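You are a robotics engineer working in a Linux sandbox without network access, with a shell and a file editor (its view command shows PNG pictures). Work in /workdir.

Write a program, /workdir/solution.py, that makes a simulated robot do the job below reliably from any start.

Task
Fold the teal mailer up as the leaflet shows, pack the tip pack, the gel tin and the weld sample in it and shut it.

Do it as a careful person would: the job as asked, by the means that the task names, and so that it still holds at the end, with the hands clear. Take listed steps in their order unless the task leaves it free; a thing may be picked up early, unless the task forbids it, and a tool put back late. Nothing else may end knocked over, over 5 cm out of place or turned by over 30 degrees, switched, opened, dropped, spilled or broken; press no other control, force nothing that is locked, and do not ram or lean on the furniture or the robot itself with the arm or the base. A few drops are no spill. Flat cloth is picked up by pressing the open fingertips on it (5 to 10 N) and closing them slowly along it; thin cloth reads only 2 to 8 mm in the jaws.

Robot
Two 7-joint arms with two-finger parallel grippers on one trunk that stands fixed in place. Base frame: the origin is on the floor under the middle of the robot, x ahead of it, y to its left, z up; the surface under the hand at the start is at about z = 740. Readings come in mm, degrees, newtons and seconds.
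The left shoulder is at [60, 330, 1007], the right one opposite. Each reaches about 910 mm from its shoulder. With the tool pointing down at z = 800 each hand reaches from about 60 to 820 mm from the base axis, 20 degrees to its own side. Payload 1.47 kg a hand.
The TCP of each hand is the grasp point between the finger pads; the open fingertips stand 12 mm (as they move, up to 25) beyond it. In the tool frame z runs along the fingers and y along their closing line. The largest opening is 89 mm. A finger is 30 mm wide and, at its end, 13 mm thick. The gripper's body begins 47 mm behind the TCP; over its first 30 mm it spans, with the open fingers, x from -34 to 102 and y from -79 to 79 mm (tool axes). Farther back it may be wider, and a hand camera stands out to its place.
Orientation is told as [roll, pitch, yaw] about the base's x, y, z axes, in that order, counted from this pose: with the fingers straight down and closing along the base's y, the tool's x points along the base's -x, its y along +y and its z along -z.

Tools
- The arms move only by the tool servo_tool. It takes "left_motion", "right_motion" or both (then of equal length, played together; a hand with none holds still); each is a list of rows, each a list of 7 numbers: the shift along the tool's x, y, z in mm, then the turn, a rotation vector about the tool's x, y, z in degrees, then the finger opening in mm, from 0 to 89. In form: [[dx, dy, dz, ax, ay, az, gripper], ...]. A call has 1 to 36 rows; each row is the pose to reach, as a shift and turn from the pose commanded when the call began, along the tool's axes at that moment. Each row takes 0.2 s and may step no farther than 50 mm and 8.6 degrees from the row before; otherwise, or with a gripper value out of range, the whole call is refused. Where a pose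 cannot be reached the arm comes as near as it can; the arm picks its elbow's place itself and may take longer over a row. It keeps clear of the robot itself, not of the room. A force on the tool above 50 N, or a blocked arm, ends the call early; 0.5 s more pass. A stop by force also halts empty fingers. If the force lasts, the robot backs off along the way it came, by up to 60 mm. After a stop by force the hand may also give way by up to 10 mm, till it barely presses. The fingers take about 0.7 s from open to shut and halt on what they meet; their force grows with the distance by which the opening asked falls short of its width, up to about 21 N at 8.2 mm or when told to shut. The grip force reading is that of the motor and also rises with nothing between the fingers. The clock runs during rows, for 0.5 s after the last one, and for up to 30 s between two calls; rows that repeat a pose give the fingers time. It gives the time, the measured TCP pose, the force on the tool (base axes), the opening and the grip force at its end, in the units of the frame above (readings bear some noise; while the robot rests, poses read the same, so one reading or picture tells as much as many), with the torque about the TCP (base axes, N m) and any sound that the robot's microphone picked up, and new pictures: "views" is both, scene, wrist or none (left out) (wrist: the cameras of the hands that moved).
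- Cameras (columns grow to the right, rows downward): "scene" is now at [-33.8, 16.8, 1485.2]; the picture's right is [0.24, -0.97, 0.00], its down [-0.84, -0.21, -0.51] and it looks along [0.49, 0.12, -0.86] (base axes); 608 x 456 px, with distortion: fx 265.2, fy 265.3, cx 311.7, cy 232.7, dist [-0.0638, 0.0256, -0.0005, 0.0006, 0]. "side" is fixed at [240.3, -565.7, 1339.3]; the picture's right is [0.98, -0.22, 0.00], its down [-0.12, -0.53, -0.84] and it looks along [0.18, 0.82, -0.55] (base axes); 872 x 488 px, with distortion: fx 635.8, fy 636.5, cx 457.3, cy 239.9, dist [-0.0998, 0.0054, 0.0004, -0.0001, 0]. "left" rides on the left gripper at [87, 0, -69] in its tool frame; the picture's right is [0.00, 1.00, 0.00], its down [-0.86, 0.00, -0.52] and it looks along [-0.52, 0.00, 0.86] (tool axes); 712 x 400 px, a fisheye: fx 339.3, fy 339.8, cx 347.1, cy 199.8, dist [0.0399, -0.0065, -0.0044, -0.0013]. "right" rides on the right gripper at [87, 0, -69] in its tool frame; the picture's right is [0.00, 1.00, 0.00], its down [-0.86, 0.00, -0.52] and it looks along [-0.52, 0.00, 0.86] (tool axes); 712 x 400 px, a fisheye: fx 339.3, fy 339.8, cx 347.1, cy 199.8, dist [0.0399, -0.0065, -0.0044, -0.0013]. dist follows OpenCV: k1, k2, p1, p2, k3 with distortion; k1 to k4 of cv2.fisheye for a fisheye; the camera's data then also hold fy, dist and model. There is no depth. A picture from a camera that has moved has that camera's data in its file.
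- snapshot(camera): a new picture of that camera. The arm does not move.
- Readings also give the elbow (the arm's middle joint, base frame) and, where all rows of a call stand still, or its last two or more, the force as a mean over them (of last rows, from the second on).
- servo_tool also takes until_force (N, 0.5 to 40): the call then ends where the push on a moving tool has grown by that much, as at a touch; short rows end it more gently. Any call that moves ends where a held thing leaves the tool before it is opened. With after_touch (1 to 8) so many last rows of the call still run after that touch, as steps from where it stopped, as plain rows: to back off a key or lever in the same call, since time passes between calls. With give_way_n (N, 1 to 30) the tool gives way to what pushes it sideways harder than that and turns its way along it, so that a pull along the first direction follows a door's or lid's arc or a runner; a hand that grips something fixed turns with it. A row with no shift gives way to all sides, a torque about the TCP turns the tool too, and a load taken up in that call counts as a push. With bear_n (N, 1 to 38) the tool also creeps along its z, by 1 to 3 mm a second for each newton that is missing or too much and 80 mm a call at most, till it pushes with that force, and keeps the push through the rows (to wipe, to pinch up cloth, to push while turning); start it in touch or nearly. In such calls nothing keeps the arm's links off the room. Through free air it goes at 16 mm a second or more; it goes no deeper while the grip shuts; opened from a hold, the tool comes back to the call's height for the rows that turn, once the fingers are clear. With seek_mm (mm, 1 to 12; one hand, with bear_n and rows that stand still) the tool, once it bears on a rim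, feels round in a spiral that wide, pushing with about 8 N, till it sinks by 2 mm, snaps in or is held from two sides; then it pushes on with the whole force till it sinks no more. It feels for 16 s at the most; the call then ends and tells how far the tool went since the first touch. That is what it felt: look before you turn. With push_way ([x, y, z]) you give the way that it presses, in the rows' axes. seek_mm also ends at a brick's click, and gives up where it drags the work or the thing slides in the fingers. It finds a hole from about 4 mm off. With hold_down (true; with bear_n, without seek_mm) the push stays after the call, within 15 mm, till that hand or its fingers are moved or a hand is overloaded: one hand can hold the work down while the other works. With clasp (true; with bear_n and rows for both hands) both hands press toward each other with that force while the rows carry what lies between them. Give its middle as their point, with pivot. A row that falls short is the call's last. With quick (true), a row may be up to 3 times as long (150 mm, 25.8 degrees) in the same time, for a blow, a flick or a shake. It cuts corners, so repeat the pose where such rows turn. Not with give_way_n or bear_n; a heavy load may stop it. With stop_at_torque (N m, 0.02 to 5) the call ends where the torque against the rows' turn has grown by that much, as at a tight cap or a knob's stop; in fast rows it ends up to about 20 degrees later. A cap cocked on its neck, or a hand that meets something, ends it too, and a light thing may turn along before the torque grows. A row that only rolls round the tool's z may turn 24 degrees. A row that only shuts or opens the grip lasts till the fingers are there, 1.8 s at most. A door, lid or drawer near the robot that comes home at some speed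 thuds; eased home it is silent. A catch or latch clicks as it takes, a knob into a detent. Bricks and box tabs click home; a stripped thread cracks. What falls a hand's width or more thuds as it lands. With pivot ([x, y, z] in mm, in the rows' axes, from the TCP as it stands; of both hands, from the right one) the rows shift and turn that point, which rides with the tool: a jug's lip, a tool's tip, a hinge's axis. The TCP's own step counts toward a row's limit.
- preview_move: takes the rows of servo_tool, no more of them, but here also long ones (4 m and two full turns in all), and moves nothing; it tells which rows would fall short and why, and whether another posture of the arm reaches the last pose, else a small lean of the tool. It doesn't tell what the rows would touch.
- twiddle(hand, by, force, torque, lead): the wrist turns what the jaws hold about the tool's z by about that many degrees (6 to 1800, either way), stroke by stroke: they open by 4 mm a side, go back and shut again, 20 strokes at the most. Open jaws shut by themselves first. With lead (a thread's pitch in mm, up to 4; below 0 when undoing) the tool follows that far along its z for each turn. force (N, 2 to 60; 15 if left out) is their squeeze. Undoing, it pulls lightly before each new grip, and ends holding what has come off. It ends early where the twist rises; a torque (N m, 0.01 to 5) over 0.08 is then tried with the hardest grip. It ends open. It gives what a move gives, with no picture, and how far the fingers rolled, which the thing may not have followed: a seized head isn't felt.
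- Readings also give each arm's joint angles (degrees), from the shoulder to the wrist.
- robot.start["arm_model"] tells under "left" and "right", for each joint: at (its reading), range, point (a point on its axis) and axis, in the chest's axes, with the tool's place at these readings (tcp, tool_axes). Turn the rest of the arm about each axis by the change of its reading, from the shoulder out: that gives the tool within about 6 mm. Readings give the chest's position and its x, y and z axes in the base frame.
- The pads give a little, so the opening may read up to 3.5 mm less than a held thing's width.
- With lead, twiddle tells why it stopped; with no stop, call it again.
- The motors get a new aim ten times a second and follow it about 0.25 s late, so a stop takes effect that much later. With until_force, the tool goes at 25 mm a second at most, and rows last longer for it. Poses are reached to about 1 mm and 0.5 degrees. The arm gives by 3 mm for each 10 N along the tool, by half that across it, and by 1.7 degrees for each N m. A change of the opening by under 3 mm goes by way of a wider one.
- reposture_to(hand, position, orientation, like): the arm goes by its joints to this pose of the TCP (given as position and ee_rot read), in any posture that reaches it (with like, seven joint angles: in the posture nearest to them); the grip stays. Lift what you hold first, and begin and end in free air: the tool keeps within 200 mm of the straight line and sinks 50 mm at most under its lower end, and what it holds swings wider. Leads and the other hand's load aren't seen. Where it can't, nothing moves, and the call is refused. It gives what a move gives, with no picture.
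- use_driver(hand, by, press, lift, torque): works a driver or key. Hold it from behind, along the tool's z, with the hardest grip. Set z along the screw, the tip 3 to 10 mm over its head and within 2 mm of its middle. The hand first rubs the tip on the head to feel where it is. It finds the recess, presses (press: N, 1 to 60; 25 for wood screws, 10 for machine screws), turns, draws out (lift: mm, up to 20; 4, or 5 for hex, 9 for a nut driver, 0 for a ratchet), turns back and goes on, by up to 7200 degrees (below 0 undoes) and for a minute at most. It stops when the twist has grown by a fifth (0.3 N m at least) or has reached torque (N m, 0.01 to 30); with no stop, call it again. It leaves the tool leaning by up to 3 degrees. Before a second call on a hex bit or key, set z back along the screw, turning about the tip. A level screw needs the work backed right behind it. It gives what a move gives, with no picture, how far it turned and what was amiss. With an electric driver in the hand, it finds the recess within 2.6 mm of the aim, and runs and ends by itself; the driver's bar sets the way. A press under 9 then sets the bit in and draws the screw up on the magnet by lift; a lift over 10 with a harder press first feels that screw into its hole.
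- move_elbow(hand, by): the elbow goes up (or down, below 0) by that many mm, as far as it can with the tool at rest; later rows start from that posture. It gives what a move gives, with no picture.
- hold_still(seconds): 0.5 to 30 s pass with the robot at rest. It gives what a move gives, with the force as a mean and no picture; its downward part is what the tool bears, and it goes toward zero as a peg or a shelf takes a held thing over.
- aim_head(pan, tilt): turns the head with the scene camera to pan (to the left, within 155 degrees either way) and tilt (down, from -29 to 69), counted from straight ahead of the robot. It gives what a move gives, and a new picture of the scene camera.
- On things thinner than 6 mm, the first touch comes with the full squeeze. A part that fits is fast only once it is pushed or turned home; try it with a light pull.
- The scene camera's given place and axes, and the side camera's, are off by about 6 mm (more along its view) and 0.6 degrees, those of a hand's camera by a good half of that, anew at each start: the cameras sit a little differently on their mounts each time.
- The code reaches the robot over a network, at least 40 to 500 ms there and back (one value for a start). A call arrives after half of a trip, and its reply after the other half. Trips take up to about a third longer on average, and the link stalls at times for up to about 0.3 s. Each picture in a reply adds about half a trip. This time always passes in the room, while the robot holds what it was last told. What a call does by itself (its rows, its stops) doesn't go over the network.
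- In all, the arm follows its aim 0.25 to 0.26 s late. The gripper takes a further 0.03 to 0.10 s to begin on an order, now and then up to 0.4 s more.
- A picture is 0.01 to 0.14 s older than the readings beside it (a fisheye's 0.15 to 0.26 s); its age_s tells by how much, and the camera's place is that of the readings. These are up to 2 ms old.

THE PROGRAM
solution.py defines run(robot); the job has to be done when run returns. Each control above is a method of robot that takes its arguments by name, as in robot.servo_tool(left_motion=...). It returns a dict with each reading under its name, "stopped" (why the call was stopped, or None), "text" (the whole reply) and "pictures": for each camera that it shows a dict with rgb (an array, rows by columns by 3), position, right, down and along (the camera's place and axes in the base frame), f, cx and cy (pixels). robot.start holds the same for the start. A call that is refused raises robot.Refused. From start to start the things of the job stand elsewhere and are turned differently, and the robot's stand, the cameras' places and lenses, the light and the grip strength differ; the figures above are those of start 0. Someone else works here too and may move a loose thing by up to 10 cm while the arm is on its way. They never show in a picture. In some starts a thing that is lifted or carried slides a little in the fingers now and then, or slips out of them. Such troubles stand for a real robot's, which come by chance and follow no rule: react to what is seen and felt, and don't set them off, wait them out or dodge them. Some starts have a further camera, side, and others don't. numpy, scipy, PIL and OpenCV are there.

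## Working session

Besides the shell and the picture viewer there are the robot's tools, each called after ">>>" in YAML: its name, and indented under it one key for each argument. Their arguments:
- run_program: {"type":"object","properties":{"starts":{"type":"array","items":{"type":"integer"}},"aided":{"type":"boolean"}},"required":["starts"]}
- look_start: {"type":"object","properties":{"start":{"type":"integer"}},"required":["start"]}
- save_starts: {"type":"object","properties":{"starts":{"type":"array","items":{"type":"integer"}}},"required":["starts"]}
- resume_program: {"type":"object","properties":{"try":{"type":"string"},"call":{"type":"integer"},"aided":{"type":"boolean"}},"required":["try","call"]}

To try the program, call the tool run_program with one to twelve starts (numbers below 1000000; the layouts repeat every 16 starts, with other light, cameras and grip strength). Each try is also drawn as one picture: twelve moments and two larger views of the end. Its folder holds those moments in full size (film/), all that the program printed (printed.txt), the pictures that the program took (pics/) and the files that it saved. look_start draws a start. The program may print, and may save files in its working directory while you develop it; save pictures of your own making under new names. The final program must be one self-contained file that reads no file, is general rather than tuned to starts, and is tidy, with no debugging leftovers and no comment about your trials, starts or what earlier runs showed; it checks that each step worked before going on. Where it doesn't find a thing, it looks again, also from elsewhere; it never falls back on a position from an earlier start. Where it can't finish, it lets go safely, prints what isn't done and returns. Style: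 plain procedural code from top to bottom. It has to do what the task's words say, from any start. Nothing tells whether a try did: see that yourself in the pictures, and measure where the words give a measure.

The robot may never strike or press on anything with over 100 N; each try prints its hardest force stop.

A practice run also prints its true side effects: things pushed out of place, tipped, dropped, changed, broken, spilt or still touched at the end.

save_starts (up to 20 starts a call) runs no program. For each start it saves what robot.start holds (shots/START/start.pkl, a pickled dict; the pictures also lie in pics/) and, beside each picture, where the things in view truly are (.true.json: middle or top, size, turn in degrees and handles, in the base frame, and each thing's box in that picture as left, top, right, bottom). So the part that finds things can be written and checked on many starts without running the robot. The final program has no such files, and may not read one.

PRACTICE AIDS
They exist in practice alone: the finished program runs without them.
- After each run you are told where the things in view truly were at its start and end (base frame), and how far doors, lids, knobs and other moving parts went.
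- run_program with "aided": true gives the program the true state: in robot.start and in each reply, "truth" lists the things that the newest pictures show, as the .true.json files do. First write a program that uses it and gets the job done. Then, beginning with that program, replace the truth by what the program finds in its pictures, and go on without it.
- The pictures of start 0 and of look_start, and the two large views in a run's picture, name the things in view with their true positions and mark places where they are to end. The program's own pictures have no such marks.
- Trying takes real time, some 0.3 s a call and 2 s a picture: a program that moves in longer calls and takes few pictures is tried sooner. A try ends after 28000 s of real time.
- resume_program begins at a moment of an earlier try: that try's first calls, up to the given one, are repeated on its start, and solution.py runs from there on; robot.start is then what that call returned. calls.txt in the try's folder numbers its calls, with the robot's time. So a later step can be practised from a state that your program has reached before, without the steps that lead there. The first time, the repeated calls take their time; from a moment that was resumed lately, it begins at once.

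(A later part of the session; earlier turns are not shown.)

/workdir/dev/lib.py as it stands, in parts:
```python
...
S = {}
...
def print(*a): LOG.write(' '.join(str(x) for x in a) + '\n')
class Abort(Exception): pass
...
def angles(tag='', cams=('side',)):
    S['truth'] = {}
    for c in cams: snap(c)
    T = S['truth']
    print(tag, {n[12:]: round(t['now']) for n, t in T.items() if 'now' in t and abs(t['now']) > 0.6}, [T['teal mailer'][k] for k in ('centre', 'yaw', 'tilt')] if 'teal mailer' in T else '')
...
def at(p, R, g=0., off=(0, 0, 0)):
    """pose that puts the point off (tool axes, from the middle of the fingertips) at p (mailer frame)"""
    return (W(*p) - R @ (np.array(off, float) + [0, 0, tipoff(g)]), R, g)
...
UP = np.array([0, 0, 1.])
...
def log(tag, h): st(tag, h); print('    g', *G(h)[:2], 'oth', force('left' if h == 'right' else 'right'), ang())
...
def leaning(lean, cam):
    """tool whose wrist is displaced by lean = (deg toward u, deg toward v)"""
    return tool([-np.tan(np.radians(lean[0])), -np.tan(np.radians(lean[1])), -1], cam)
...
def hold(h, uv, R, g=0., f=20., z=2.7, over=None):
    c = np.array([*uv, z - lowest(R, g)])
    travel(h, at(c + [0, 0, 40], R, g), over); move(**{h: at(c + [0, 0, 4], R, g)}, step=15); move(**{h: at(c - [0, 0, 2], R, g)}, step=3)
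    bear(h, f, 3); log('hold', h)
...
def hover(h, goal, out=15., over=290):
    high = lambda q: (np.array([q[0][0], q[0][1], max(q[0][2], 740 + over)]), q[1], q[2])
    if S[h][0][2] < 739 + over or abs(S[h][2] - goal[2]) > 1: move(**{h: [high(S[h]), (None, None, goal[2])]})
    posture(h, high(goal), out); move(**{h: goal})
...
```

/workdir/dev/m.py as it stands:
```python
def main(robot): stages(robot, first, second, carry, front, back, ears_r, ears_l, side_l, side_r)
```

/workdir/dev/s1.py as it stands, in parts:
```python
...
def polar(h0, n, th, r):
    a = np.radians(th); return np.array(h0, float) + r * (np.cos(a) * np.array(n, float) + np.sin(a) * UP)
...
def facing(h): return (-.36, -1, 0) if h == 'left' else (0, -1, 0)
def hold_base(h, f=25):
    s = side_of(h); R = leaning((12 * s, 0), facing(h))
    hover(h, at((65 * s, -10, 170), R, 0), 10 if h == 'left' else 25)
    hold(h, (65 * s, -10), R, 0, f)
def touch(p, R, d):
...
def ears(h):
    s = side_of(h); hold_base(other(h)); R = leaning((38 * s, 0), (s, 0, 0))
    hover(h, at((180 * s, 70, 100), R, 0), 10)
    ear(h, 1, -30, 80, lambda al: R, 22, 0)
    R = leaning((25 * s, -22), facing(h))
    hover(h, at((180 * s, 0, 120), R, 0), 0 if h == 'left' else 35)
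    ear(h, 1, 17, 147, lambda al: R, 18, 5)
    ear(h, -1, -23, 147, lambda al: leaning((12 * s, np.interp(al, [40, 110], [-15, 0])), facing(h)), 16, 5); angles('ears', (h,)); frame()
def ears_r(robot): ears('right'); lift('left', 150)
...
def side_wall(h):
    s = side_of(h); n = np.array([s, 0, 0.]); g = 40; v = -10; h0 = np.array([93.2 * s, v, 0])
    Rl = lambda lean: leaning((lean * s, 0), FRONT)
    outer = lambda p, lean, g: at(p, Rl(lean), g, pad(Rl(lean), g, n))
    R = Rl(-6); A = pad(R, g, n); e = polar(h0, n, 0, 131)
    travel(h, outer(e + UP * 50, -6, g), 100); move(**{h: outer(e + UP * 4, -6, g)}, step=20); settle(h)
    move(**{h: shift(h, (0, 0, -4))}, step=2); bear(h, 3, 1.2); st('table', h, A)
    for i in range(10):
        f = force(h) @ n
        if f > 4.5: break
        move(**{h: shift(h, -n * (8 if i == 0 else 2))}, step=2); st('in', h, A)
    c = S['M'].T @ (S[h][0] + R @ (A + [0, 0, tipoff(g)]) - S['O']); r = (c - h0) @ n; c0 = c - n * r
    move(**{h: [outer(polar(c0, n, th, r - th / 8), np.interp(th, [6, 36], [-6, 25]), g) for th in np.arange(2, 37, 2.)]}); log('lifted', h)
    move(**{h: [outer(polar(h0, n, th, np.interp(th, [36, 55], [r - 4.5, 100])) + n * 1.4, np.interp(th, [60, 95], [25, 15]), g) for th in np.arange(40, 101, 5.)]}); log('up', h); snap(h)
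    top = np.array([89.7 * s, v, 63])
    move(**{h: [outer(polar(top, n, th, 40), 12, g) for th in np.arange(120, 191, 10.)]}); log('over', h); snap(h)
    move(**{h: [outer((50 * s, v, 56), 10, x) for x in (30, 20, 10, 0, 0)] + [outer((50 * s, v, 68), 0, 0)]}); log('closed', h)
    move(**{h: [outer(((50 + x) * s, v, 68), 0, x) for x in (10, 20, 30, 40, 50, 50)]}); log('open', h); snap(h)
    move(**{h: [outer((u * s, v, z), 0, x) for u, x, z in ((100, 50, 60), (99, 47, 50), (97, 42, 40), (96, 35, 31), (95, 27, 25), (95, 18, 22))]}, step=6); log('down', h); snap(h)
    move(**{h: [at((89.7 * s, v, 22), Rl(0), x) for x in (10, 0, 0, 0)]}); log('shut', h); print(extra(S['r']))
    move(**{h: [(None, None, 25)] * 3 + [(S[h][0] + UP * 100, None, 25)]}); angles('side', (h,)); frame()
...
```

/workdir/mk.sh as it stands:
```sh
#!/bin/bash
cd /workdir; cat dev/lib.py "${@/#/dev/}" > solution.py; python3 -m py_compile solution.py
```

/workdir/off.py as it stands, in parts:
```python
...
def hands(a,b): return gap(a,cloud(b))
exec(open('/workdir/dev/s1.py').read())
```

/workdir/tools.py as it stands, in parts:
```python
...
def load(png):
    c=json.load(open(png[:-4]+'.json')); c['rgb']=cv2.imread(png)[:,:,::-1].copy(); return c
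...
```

View /workdir/v.png

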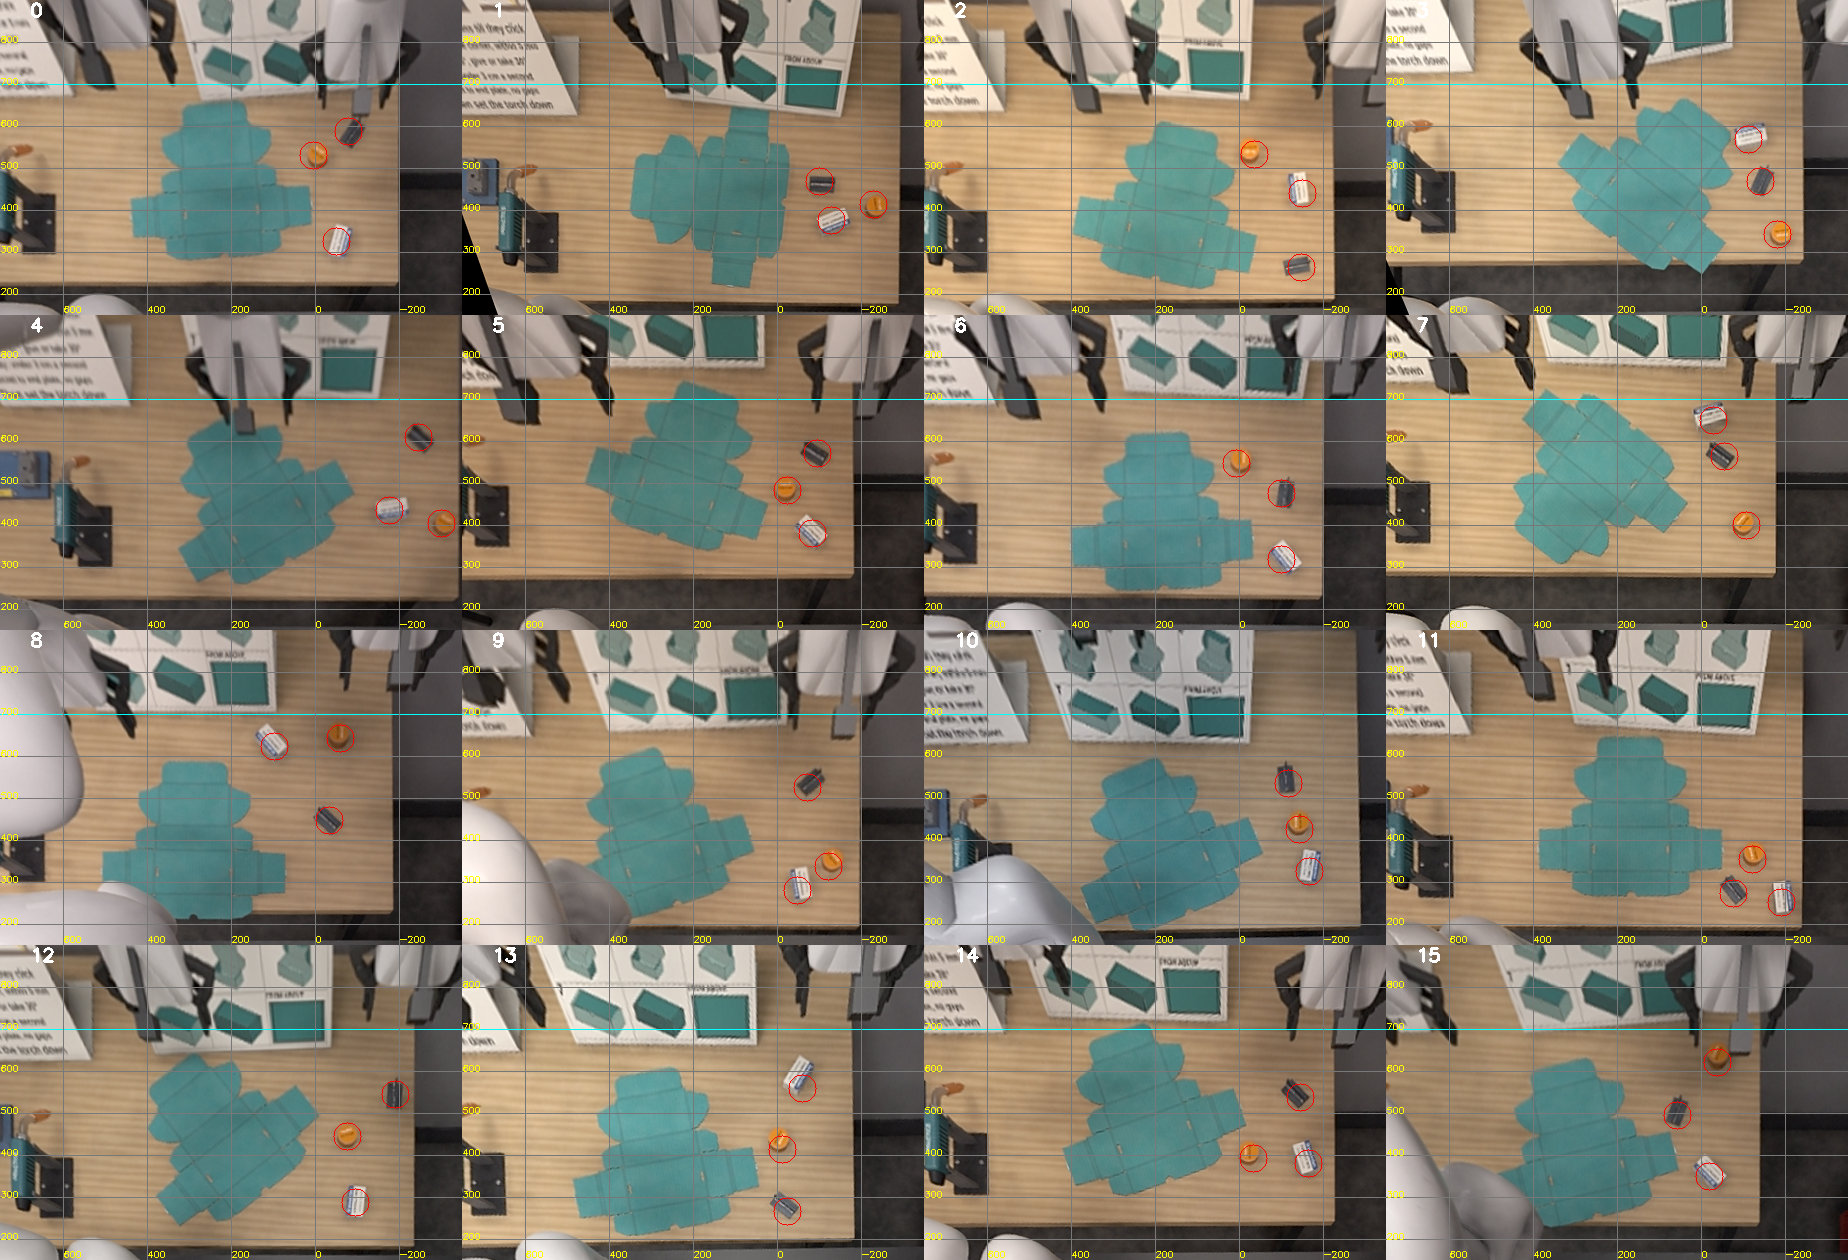

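```bash
cd /workdir && cat > t4.py <<'E'
import tools,numpy as np,cv2
c=tools.load('runs/026_start0/pics/074_side.png')
def ray(u,v):
    p=cv2.undistortPoints(np.array([[[u,v]]],float),np.array([[c['f'],0,c['cx']],[0,c['fy'],c['cy']],[0,0,1]]),np.array(c['dist']))[0,0]
    return p[0]*np.array(c['right'])+p[1]*np.array(c['down'])+np.array(c['along'])
o=np.array(c['position']); g=lambda r:o+r*(740-o[2])/r[2]
a,b=g(ray(596,239)),g(ray(750,413)); n=(b-a)/np.linalg.norm(b-a); r=ray(695,85); t=o+r*((a-o)@n)/(r@n); print(a,b,t,np.degrees(np.arctan2(t[0]-a[0],t[2]-a[2])))
E
python3 t4.py
python3 - <<'E'
s=open('dev/s1.py').read()
s=s.replace("leaning((12 * s, np.interp(al, [40, 110], [-15, 0])), facing(h)), 16, 5)","leaning((s * np.interp(al, [20, 90], [30, 15]), 0), facing(h)), 16, 5)")
s=s.replace("hover(h, at((65 * s, -10, 170), R, 0)","hover(h, at((54 * s, -10, 170), R, 0)").replace("hold(h, (65 * s, -10), R, 0, f)","hold(h, (54 * s, -10), R, 0, f)")
s=s.replace("[outer((50 * s, v, 56), 10, x) for x in (30, 20, 10, 0, 0)] + [outer((50 * s, v, 68), 0, 0)]","[outer((50 * s, v, 56), 15, x) for x in (30, 20, 10, 0, 0)] + [outer((50 * s, v, 68), 12, 0)]")
s=s.replace("[outer(((50 + x) * s, v, 68), 0, x) for x in (10, 20, 30, 40, 50, 50)]","[outer(((50 + x) * s, v, 68), max(0, 12 - x / 2.5), x) for x in (10, 20, 30, 40, 50, 50)]")
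s=s.replace("[outer(polar(top, n, th, 40), 12, g)","[outer(polar(top, n, th, 40), 15, g)")
s=s.replace("    R = leaning((25 * s, -22), facing(h))\n","    R = leaning((25 * s, -22 if s > 0 else -20), facing(h))\n")
open('dev/s1.py','w').write(s)
E
./mk.sh s1.py m.py; ./rs 30 ears_r
```

```text
[678.54782175 281.31781003 740.        ] [ 711.30877806 -132.89905604  740.        ] [ 821.94550949  292.6593216  1004.53925538] 28.460607445432675
try 030_start0 call (0.0, 102)
```

>>> resume_program:
  try: "030_start0"
  call: 102
  aided: true

```text
start 0: the program ran to its end; ended at 417 s after 107 calls; force stops 0; side effects: none; picture: runs/031_start0/film.png
truly, at the start (base frame, mm): teal mailer middle [403.0, 233.0, 741.0], turned -86.0 degrees; tip pack middle [325.0, -50.0, 748.0], turned 165.0 degrees; teal mailer inside top [407.0, 234.0, 743.0], turned -86.0 degrees; gel tin middle [529.0, 3.0, 749.0], turned -124.0 degrees; weld sample middle [588.0, -79.0, 749.0], turned 147.0 degrees; teal mailer right inner wall middle [416.0, 48.0, 741.0], turned to -0.0 degrees (shut 90.0, open 0.0); teal mailer right wall top middle [414.0, 79.0, 741.0], turned to -0.0 degrees (shut 90.0, open 0.0); teal mailer right outer wall middle [412.0, 111.0, 741.0], turned to -0.0 degrees (shut 90.0, open 0.0); teal mailer right back ear middle [490.0, 127.0, 741.0], turned to 0.0 degrees (shut 90.0, open 0.0); teal mailer back wall middle [483.0, 239.0, 741.0], turned to -0.0 degrees (shut 90.0, open 0.0); teal mailer left back ear middle [474.0, 351.0, 741.0], turned to 0.0 degrees (shut 90.0, open 0.0); teal mailer left outer wall middle [394.0, 356.0, 741.0], turned to -0.0 degrees (shut 90.0, open 0.0); teal mailer right front ear middle [332.0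, 116.0, 741.0], turned to -0.0 degrees (shut 90.0, open 0.0); teal mailer lid middle [562.0, 245.0, 741.0], turned to -0.0 degrees (shut 90.0, open 0.0); teal mailer left wall top middle [392.0, 388.0, 741.0], turned to -0.0 degrees (shut 90.0, open 0.0); teal mailer front wall middle [323.0, 228.0, 741.0], turned to 0.0 degrees (shut 90.0, open 0.0)
truly, at the end (base frame, mm): teal mailer middle [359.0, 245.0, 741.0], turned -89.0 degrees; tip pack middle [325.0, -50.0, 748.0], turned 165.0 degrees; teal mailer inside top [363.0, 245.0, 743.0], turned -89.0 degrees; gel tin middle [529.0, 3.0, 749.0], turned -124.0 degrees; weld sample middle [588.0, -79.0, 749.0], turned 147.0 degrees; teal mailer right lid wing middle [432.0, 143.0, 848.0], turned to 0.3 degrees (shut 90.0, open 0.0); teal mailer left lid wing middle [427.0, 350.0, 848.0], turned to 0.1 degrees (shut 90.0, open 0.0); teal mailer tuck flap middle [445.0, 247.0, 921.0], turned to -5.9 degrees (shut 90.0, open 0.0); teal mailer right front ear middle [325.0, 153.0, 773.0], turned to 86.9 degrees (shut 90.0, open 0.0); teal mailer lid middle [429.0, 246.0, 848.0], turned to 1.0 degrees (shut 90.0, open 0.0); teal mailer right back ear middle [395.0, 153.0, 773.0], turned to 82.9 degrees (shut 90.0, open 0.0); teal mailer left front ear middle [321.0, 336.0, 773.0], turned to 85.5 degrees (shut 90.0, open 0.0); teal mailer left back ear middle [391.0, 337.0, 773.0], turned to 86.1 degrees (shut 90.0, open 0.0); teal mailer right outer wall middle [361.0, 122.0, 742.0], turned to 0.0 degrees (shut 90.0, open 0.0); teal mailer front wall middle [301.0, 244.0, 769.0], turned to 76.9 degrees (shut 90.0, open 0.0); teal mailer right wall top middle [362.0, 90.0, 742.0], turned to -0.2 degrees (shut 90.0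, open 0.0)
truly, parts that move: teal mailer right inner wall turns from 90 (shut) to 0 (open) degrees: -0 at the start, -0 to 0.3 on the way, 0.2 at the end; teal mailer right wall top turns from 90 (shut) to 0 (open) degrees: -0 at the start, -0.3 to -0 on the way, -0.2 at the end; teal mailer right outer wall turns from 90 (shut) to 0 (open) degrees: -0 at the start, -0 to 0.1 on the way, 0 at the end; teal mailer right back ear turns from 90 (shut) to 0 (open) degrees: 0 at the start, -8.3 to 142.4 on the way, 82.9 at the end; teal mailer back wall turns from 90 (shut) to 0 (open) degrees: -0 at the start, -0 to 89.1 on the way, 79.5 at the end; teal mailer left back ear turns from 90 (shut) to 0 (open) degrees: 0 at the start, -8.3 to 147.3 on the way, 86.1 at the end; teal mailer left outer wall turns from 90 (shut) to 0 (open) degrees: -0 at the start, -0 to 0.2 on the way, 0.2 at the end; teal mailer right front ear turns from 90 (shut) to 0 (open) degrees: -0 at the start, -1 to 148.5 on the way, 86.9 at the end
```

```bash
cd /workdir && ./lg
```

```text
== /workdir/runs/031_start0
posture R 0.0 [ 9 24 61 91 -17 66 -111]
hold R tip [51.4 -8.8 2.4] F [ 8.9 -4. 24. ] q [ 20 44 41 107 -38 33 -100] sw27 
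 g 0.0 17.0 oth [ 0.1 -0.3 0.3] ({R fr ear:87, bk:77, lid:1}, [358, 244, 741], -89, 0])
posture L 0.0 [ 25 -10 -58 116 24 89 56]
by ear L tip [-120.7 84.9 22.4] F [-0.4 -0.2 -0.1] q [ 22 24 -48 132 58 68 25] sw-17 
 g 0.0 17.2 oth [ 5.9 -2.5 23. ] ({}, [359, 244, 741], -89, 0])
ear L tip [-109.7 22.2 22.3] F [-1.6 1.2 -0.9] q [ 26 13 -52 146 53 60 24] sw-9 
 g 0.0 17.4 oth [ 5.9 -1.5 22.5] ({L bk ear:83, bk:89}, [359, 244, 741], -89, 0])
free L tip [-179.8 12.6 84.6] F [-0.4 -0.3 0.2] q [ 24 4 -63 140 35 68 31] sw-3 
 g 0.0 16.8 oth [ 6.2 -1.3 23.4] ({bk:86, L bk ear:42}, [359, 245, 741], -89, 0])
posture L 0.0 [-41 -38 -1 144 31 77 116]
by ear L tip [-136.2 58. 18.6] F [ 0.1 -0.2 -0.8] q [-26 0 7 156 69 31 84] sw0 
 g 0.0 17.7 oth [ 5.8 -2.7 22.2] ({}, [359, 245, 741], -89, 0])
ear L tip [-66.3 18.4 18.2] F [-0.5 -0.2 1.4] q [-18 -8 14 166 84 26 84] sw-1 
 g 0.0 17.4 oth [ 4.2 -2.8 22.3] ({L bk ear:147, bk:81}, [359, 245, 741], -89, 0])
free L tip [-169. 10.5 77.1] F [ 0.2 0.7 -0.6] q [-36 -18 3 162 50 43 95] sw-1 
 g 0.0 16.9 oth [ 3.7 -1.8 20.3] ({bk:80, L bk ear:86}, [359, 245, 741], -89, 0])
by ear L tip [-121.8 -84.6 16.5] F [-0.2 -0.2 -0.1] q [-37 -12 5 168 38 47 101] sw-1 
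 g 0.0 17.6 oth [ 4.3 -2.2 22.3] ({}, [359, 245, 741], -89, 0])
ear L tip [-65.8 -15. 16.1] F [-1.7 0.9 0.8] q [-23 -10 22 164 39 31 127] sw-3 
 g 0.0 17.0 oth [ 4.3 -1. 21. ] ({L fr ear:146}, [359, 245, 741], -89, 0])
free L tip [-167.3 -30.1 77.7] F [ 0.3 0.8 -0.6] q [-36 -21 10 160 23 50 120] sw-3 
 g 0.0 16.6 oth [ 3.3 -1.3 20.9] ({L fr ear:86}, [359, 246, 741], -89, 0])
ears {R fr ear:86, R bk ear:83, fr:77, bk:80, L fr ear:86} [359, 246, 741], -89, 0]
== checkpoint ears_l 304.2
table L tip [-227. -9. 0.5] F [-0.2 1.2 3.6] q [-56 -4 35 163 -12 18 172] sw-2 
in L tip [-219.6 -9.8 0.5] F [-2.9 0.5 2.5] q [-55 -4 36 164 -12 18 173] sw-2 
in L tip [-218.3 -10. 0.4] F [-5. 0.7 1.8] q [-55 -4 36 164 -11 18 173] sw-2 
lifted L tip [-171.2 -10.1 77.3] F [-0.5 -0.3 1.2] q [-45 -10 13 151 29 56 129] sw-2 
 g 39.7 0.1 oth [ 2.3 -1.5 19.3] ({}, [359, 246, 741], -89, 0])
up L tip [-58.2 -9.1 103.5] F [ 0.2 -0.7 0.1] q [-35 -30 30 159 37 55 149] sw-16 
 g 39.7 0.0 oth [ 1.8 -0.4 20.8] ({}, [359, 246, 741], -89, 0])
over L tip [-31.3 -9.5 61.6] F [-0.2 -0.3 -0.7] q [-32 -23 36 162 42 44 150] sw-13 
 g 39.3 0.0 oth [ 1.8 -0.4 19.2] ({}, [359, 246, 741], -89, 0])
closed L tip [-51.5 -9.9 68.4] F [ 0.4 -0.1 -0.1] q [-34 -26 35 162 38 46 151] sw-15 
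 g 0.0 16.2 oth [ 0.1 -0.5 19.7] ({}, [359, 246, 741], -89, 0])
open L tip [-75.1 -10. 67.5] F [-0.6 1.3 0.5] q [-37 -28 44 163 29 42 162] sw-20 
 g 50.0 0.2 oth [ 2.5 -0.4 20.4] ({}, [359, 246, 741], -89, 0])
down L tip [-87. -8.3 21.9] F [ 0.7 -0.8 0.5] q [-42 -17 48 165 26 29 162] sw-12 
 g 17.5 0.0 oth [ 3.1 -1.2 21.5] ({}, [359, 246, 741], -89, 0])
shut L tip [-90.5 -8.1 21.8] F [ 2.4 0.9 -0.3] q [-43 -17 48 165 26 29 162] sw-12 
 g 3.3 18.3 oth [ 2. -0.8 19.7] ({L fr ear:89}, [359, 246, 741], -89, 0])
L joints allow a turn about the tools z of:[360, -20]
side {R fr ear:86, R bk ear:83, fr:77, bk:80, L fr ear:86, L bk ear:86, lid:1} [359, 246, 741], -89, 0]
== checkpoint side_l 347.1
posture R 0.1 [ -43 17 102 109 -17 75 -118]
posture L 0.0 [ 5 -38 -7 141 8 78 159]
hold L tip [-52.6 -9.9 3.1] F [ 2.9 -6.5 25.9] q [ 15 -6 -14 164 26 24 138] sw1 
 g 0.1 15.1 oth [-0.2 0.4 0.4] ({L fr ear:86}, [359, 245, 741], -89, 0])
table R tip [228.7 -6. 7.9] F [-0.9 -0.7 1.9] q [ 2 36 53 120 -43 50 -99] sw27 
in R tip [221.3 -5.9 8.1] F [ 0.4 -0.1 1.5] q [ 4 37 52 119 -43 51 -98] sw28 
in R tip [219.9 -6.1 7.8] F [1.3 0.3 1.2] q [ 4 37 52 119 -43 51 -98] sw28 
in R tip [217.4 -6.8 7.9] F [ 1.5 -0.9 1.9] q [ 4 37 52 118 -43 52 -98] sw28 
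in R tip [214.7 -6.1 7.8] F [ 0.8 -0.8 2.1] q [ 5 37 52 118 -43 52 -98] sw28 
in R tip [213. -6.3 8.2] F [1.1 0.6 0.3] q [ 5 38 52 117 -43 52 -98] sw28 
in R tip [211. -6.6 8. ] F [1.1 0.8 3.1] q [ 6 38 52 117 -43 52 -98] sw28 
in R tip [209.1 -6.4 8. ] F [-0.5 -0.4 1.3] q [ 6 38 52 116 -43 52 -98] sw28 
in R tip [207.8 -5.8 7.7] F [ 0.4 -0.5 3.3] q [ 6 38 52 116 -43 52 -98] sw29 
in R tip [205.2 -5.1 8. ] F [ 1.1 -0.9 1.3] q [ 6 38 52 116 -43 53 -97] sw29 
in R tip [203.1 -5.1 8.1] F [-0.2 -1.2 0.7] q [ 7 39 52 115 -43 53 -97] sw29 
lifted R tip [160.5 -5.8 77.1] F [-0.3 0.5 0.3] q [ -25 33 71 135 -38 20 -108] sw31 
 g 40.2 0.1 oth [ 1.7 -4.6 23.8] ({}, [360, 245, 741], -89, 0])
up R tip [ 58.9 -10.5 104. ] F [-0.6 -1. -0.1] q [ 5 38 60 109 -37 43 -99] sw32 
 g 40.2 0.0 oth [ 2.6 -4.4 23.5] ({}, [360, 245, 741], -89, 0])
over R tip [32.4 -9.6 60.7] F [ 0.6 -0.9 -0.2] q [ 14 44 53 104 -41 40 -96] sw34 
 g 40.2 0.0 oth [ 1.3 -3.9 24.1] ({}, [360, 245, 741], -89, 0])
closed R tip [50.6 -9.7 68. ] F [-0.2 0.2 -0.4] q [ 12 42 55 106 -40 43 -97] sw33 
 g 0.1 16.9 oth [ 1.8 -4.4 24.3] ({}, [360, 245, 741], -89, 0])
open R tip [ 75.7 -10.3 68.1] F [-0.6 -1.5 -0.8] q [ 18 42 52 98 -38 59 -98] sw32 
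 g 49.6 0.1 oth [ 1. -3.8 23.6] ({}, [360, 245, 741], -89, 0])
down R tip [ 86.4 -10.9 22.1] F [0.8 1.1 0. ] q [ 18 45 49 101 -41 54 -96] sw32 
 g 18.4 0.0 oth [ 1.5 -3.9 23.3] ({}, [360, 245, 741], -89, 0])
shut R tip [ 90.7 -10.6 22.4] F [0.6 1.1 2.4] q [ 18 44 49 102 -41 53 -96] sw31 
 g 3.1 18.0 oth [ 1.4 -3.5 23.3] ({R fr ear:90}, [360, 245, 741], -89, 0])
R joints allow a turn about the tools z of:[330, -90]
side {L fr ear:86, L bk ear:86, fr:77, bk:80, R fr ear:87, R bk ear:83, lid:1} [360, 245, 741], -89, 0]
== checkpoint side_r 416.6
```

```bash
cd /workdir && python3 - <<'E'
s=open('dev/s1.py').read()
s=s.replace("R = Rl(-6); A","R = Rl(6); A").replace("outer(e + UP * 50, -6, g)","outer(e + UP * 50, 6, g)").replace("outer(e + UP * 4, -6, g)","outer(e + UP * 4, 6, g)").replace("[6, 36], [-6, 25]","[6, 36], [6, 25]")
s=s.replace("log('lifted', h)\n","log('lifted', h)\n    if S['seen'].get(h + ' outer wall', 0) < 10: angles('?', (h,))\n    if S['truth']['teal mailer ' + h + ' outer wall']['now'] < 10: raise Abort()\n")
open('dev/s1.py','w').write(s)
E
./mk.sh s1.py m.py; ./rs 31 ears_l
```

```text
try 031_start0 call (0.0, 138)
```

>>> resume_program:
  try: "031_start0"
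  call: 138
  aided: true

```text
start 0: the program ran to its end; ended at 324 s after 14 calls; force stops 0; side effects: sample box is still touched; picture: runs/032_start0/film.png
truly, at the start (base frame, mm): teal mailer middle [403.0, 233.0, 741.0], turned -86.0 degrees; tip pack middle [325.0, -50.0, 748.0], turned 165.0 degrees; teal mailer inside top [407.0, 234.0, 743.0], turned -86.0 degrees; gel tin middle [529.0, 3.0, 749.0], turned -124.0 degrees; weld sample middle [588.0, -79.0, 749.0], turned 147.0 degrees; teal mailer right inner wall middle [416.0, 48.0, 741.0], turned to -0.0 degrees (shut 90.0, open 0.0); teal mailer right wall top middle [414.0, 79.0, 741.0], turned to -0.0 degrees (shut 90.0, open 0.0); teal mailer right outer wall middle [412.0, 111.0, 741.0], turned to -0.0 degrees (shut 90.0, open 0.0); teal mailer right back ear middle [490.0, 127.0, 741.0], turned to 0.0 degrees (shut 90.0, open 0.0); teal mailer back wall middle [483.0, 239.0, 741.0], turned to -0.0 degrees (shut 90.0, open 0.0); teal mailer left back ear middle [474.0, 351.0, 741.0], turned to 0.0 degrees (shut 90.0, open 0.0); teal mailer left outer wall middle [394.0, 356.0, 741.0], turned to -0.0 degrees (shut 90.0, open 0.0); teal mailer right front ear middle [332.0, 116.0, 741.0], turned to -0.0 degrees (shut 90.0, open 0.0); teal mailer lid middle [562.0, 245.0, 741.0], turned to -0.0 degrees (shut 90.0, open 0.0); teal mailer left wall top middle [392.0, 388.0, 741.0], turned to -0.0 degrees (shut 90.0, open 0.0); teal mailer front wall middle [323.0, 228.0, 741.0], turned to 0.0 degrees (shut 90.0, open 0.0)
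truly, at the end (base frame, mm): teal mailer middle [359.0, 246.0, 741.0], turned -89.0 degrees; tip pack middle [325.0, -50.0, 748.0], turned 165.0 degrees; teal mailer inside top [363.0, 246.0, 743.0], turned -89.0 degrees; gel tin middle [529.0, 3.0, 749.0], turned -124.0 degrees; weld sample middle [588.0, -79.0, 749.0], turned 147.0 degrees; teal mailer right front ear middle [325.0, 153.0, 773.0], turned to 85.6 degrees (shut 90.0, open 0.0); teal mailer right back ear middle [395.0, 154.0, 773.0], turned to 82.9 degrees (shut 90.0, open 0.0); teal mailer right outer wall middle [362.0, 123.0, 742.0], turned to 0.1 degrees (shut 90.0, open 0.0); teal mailer front wall middle [301.0, 245.0, 769.0], turned to 76.9 degrees (shut 90.0, open 0.0); teal mailer back wall middle [416.0, 247.0, 770.0], turned to 79.7 degrees (shut 90.0, open 0.0); teal mailer left inner wall middle [355.0, 432.0, 744.0], turned to -0.7 degrees (shut 90.0, open 0.0); teal mailer left wall top middle [356.0, 401.0, 742.0], turned to 4.0 degrees (shut 90.0, open 0.0); teal mailer right wall top middle [362.0, 91.0, 742.0], turned to -0.3 degrees (shut 90.0, open 0.0); teal mailer left lid wing middle [427.0, 350.0, 848.0], turned to 0.1 degrees (shut 90.0, open 0.0); teal mailer left front ear middle [321.0, 337.0, 773.0], turned to 85.6 degrees (shut 90.0, open 0.0); teal mailer left outer wall middle [356.0, 368.0, 741.0], turned to -0.0 degrees (shut 90.0, open 0.0)
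truly, parts that move: teal mailer right inner wall turns from 90 (shut) to 0 (open) degrees: -0 at the start, -0 to 0.3 on the way, 0.3 at the end; teal mailer right wall top turns from 90 (shut) to 0 (open) degrees: -0 at the start, -0.3 to -0 on the way, -0.3 at the end; teal mailer right outer wall turns from 90 (shut) to 0 (open) degrees: -0 at the start, -0 to 0.1 on the way, 0.1 at the end; teal mailer right back ear turns from 90 (shut) to 0 (open) degrees: 0 at the start, 0 to 83 on the way, 82.9 at the end; teal mailer back wall turns from 90 (shut) to 0 (open) degrees: -0 at the start, -0 to 89.1 on the way, 79.7 at the end; teal mailer left back ear turns from 90 (shut) to 0 (open) degrees: 0 at the start, -8.3 to 147.2 on the way, 85.8 at the end; teal mailer left outer wall turns from 90 (shut) to 0 (open) degrees: -0 at the start, -0 to 0.1 on the way, -0 at the end; teal mailer right front ear turns from 90 (shut) to 0 (open) degrees: -0 at the start, -0 to 86.9 on the way, 85.6 at the end
```

```bash
cd /workdir && ./lg; ls $(ls -d runs/* | tail -1)/pics | grep png
```

```text
== /workdir/runs/032_start0
table L tip [-224.2 -10.6 0.9] F [0.3 0.3 2.2] q [-42 -2 18 159 14 26 144] sw0 
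in L tip [-217.7 -10.4 1.1] F [-2.1 -1.7 2.8] q [-41 -3 18 160 14 26 145] sw0 
in L tip [-216.1 -10.5 0.7] F [-2.6 -1.7 2.4] q [-41 -3 18 160 14 25 145] sw0 
in L tip [-215.3 -10.2 0.7] F [-5.5 -0.1 1.4] q [-41 -3 18 160 15 25 145] sw0 
lifted L tip [-168.5 -10.1 74.5] F [-0. -0.3 -0.4] q [-41 -10 10 151 28 55 129] sw-1 
 g 40.3 0.1 oth [ 2.6 -0.4 20.4] ({L top:4}, [359, 246, 741], -89, 0])
? {R fr ear:86, R bk ear:83, fr:77, bk:80, L inner:-1, L top:4, L fr ear:86} [359, 246, 741], -89, 0]
ABORT
 L tip [-168.5 -10.1 74.5] F [-0. -0.3 -0.4] q [-41 -10 10 151 28 55 129] sw-1 
 R tip [53. -4.7 2.5] F [ 2.6 -0.4 20.4] q [ 20 44 42 107 -38 32 -100] sw27 
abort {R fr ear:86, R bk ear:83, fr:77, bk:80, L inner:-1, L top:4, L fr ear:86} [359, 246, 741], -89, 0]
188_left.png
189_side.png
190_scene.png
```

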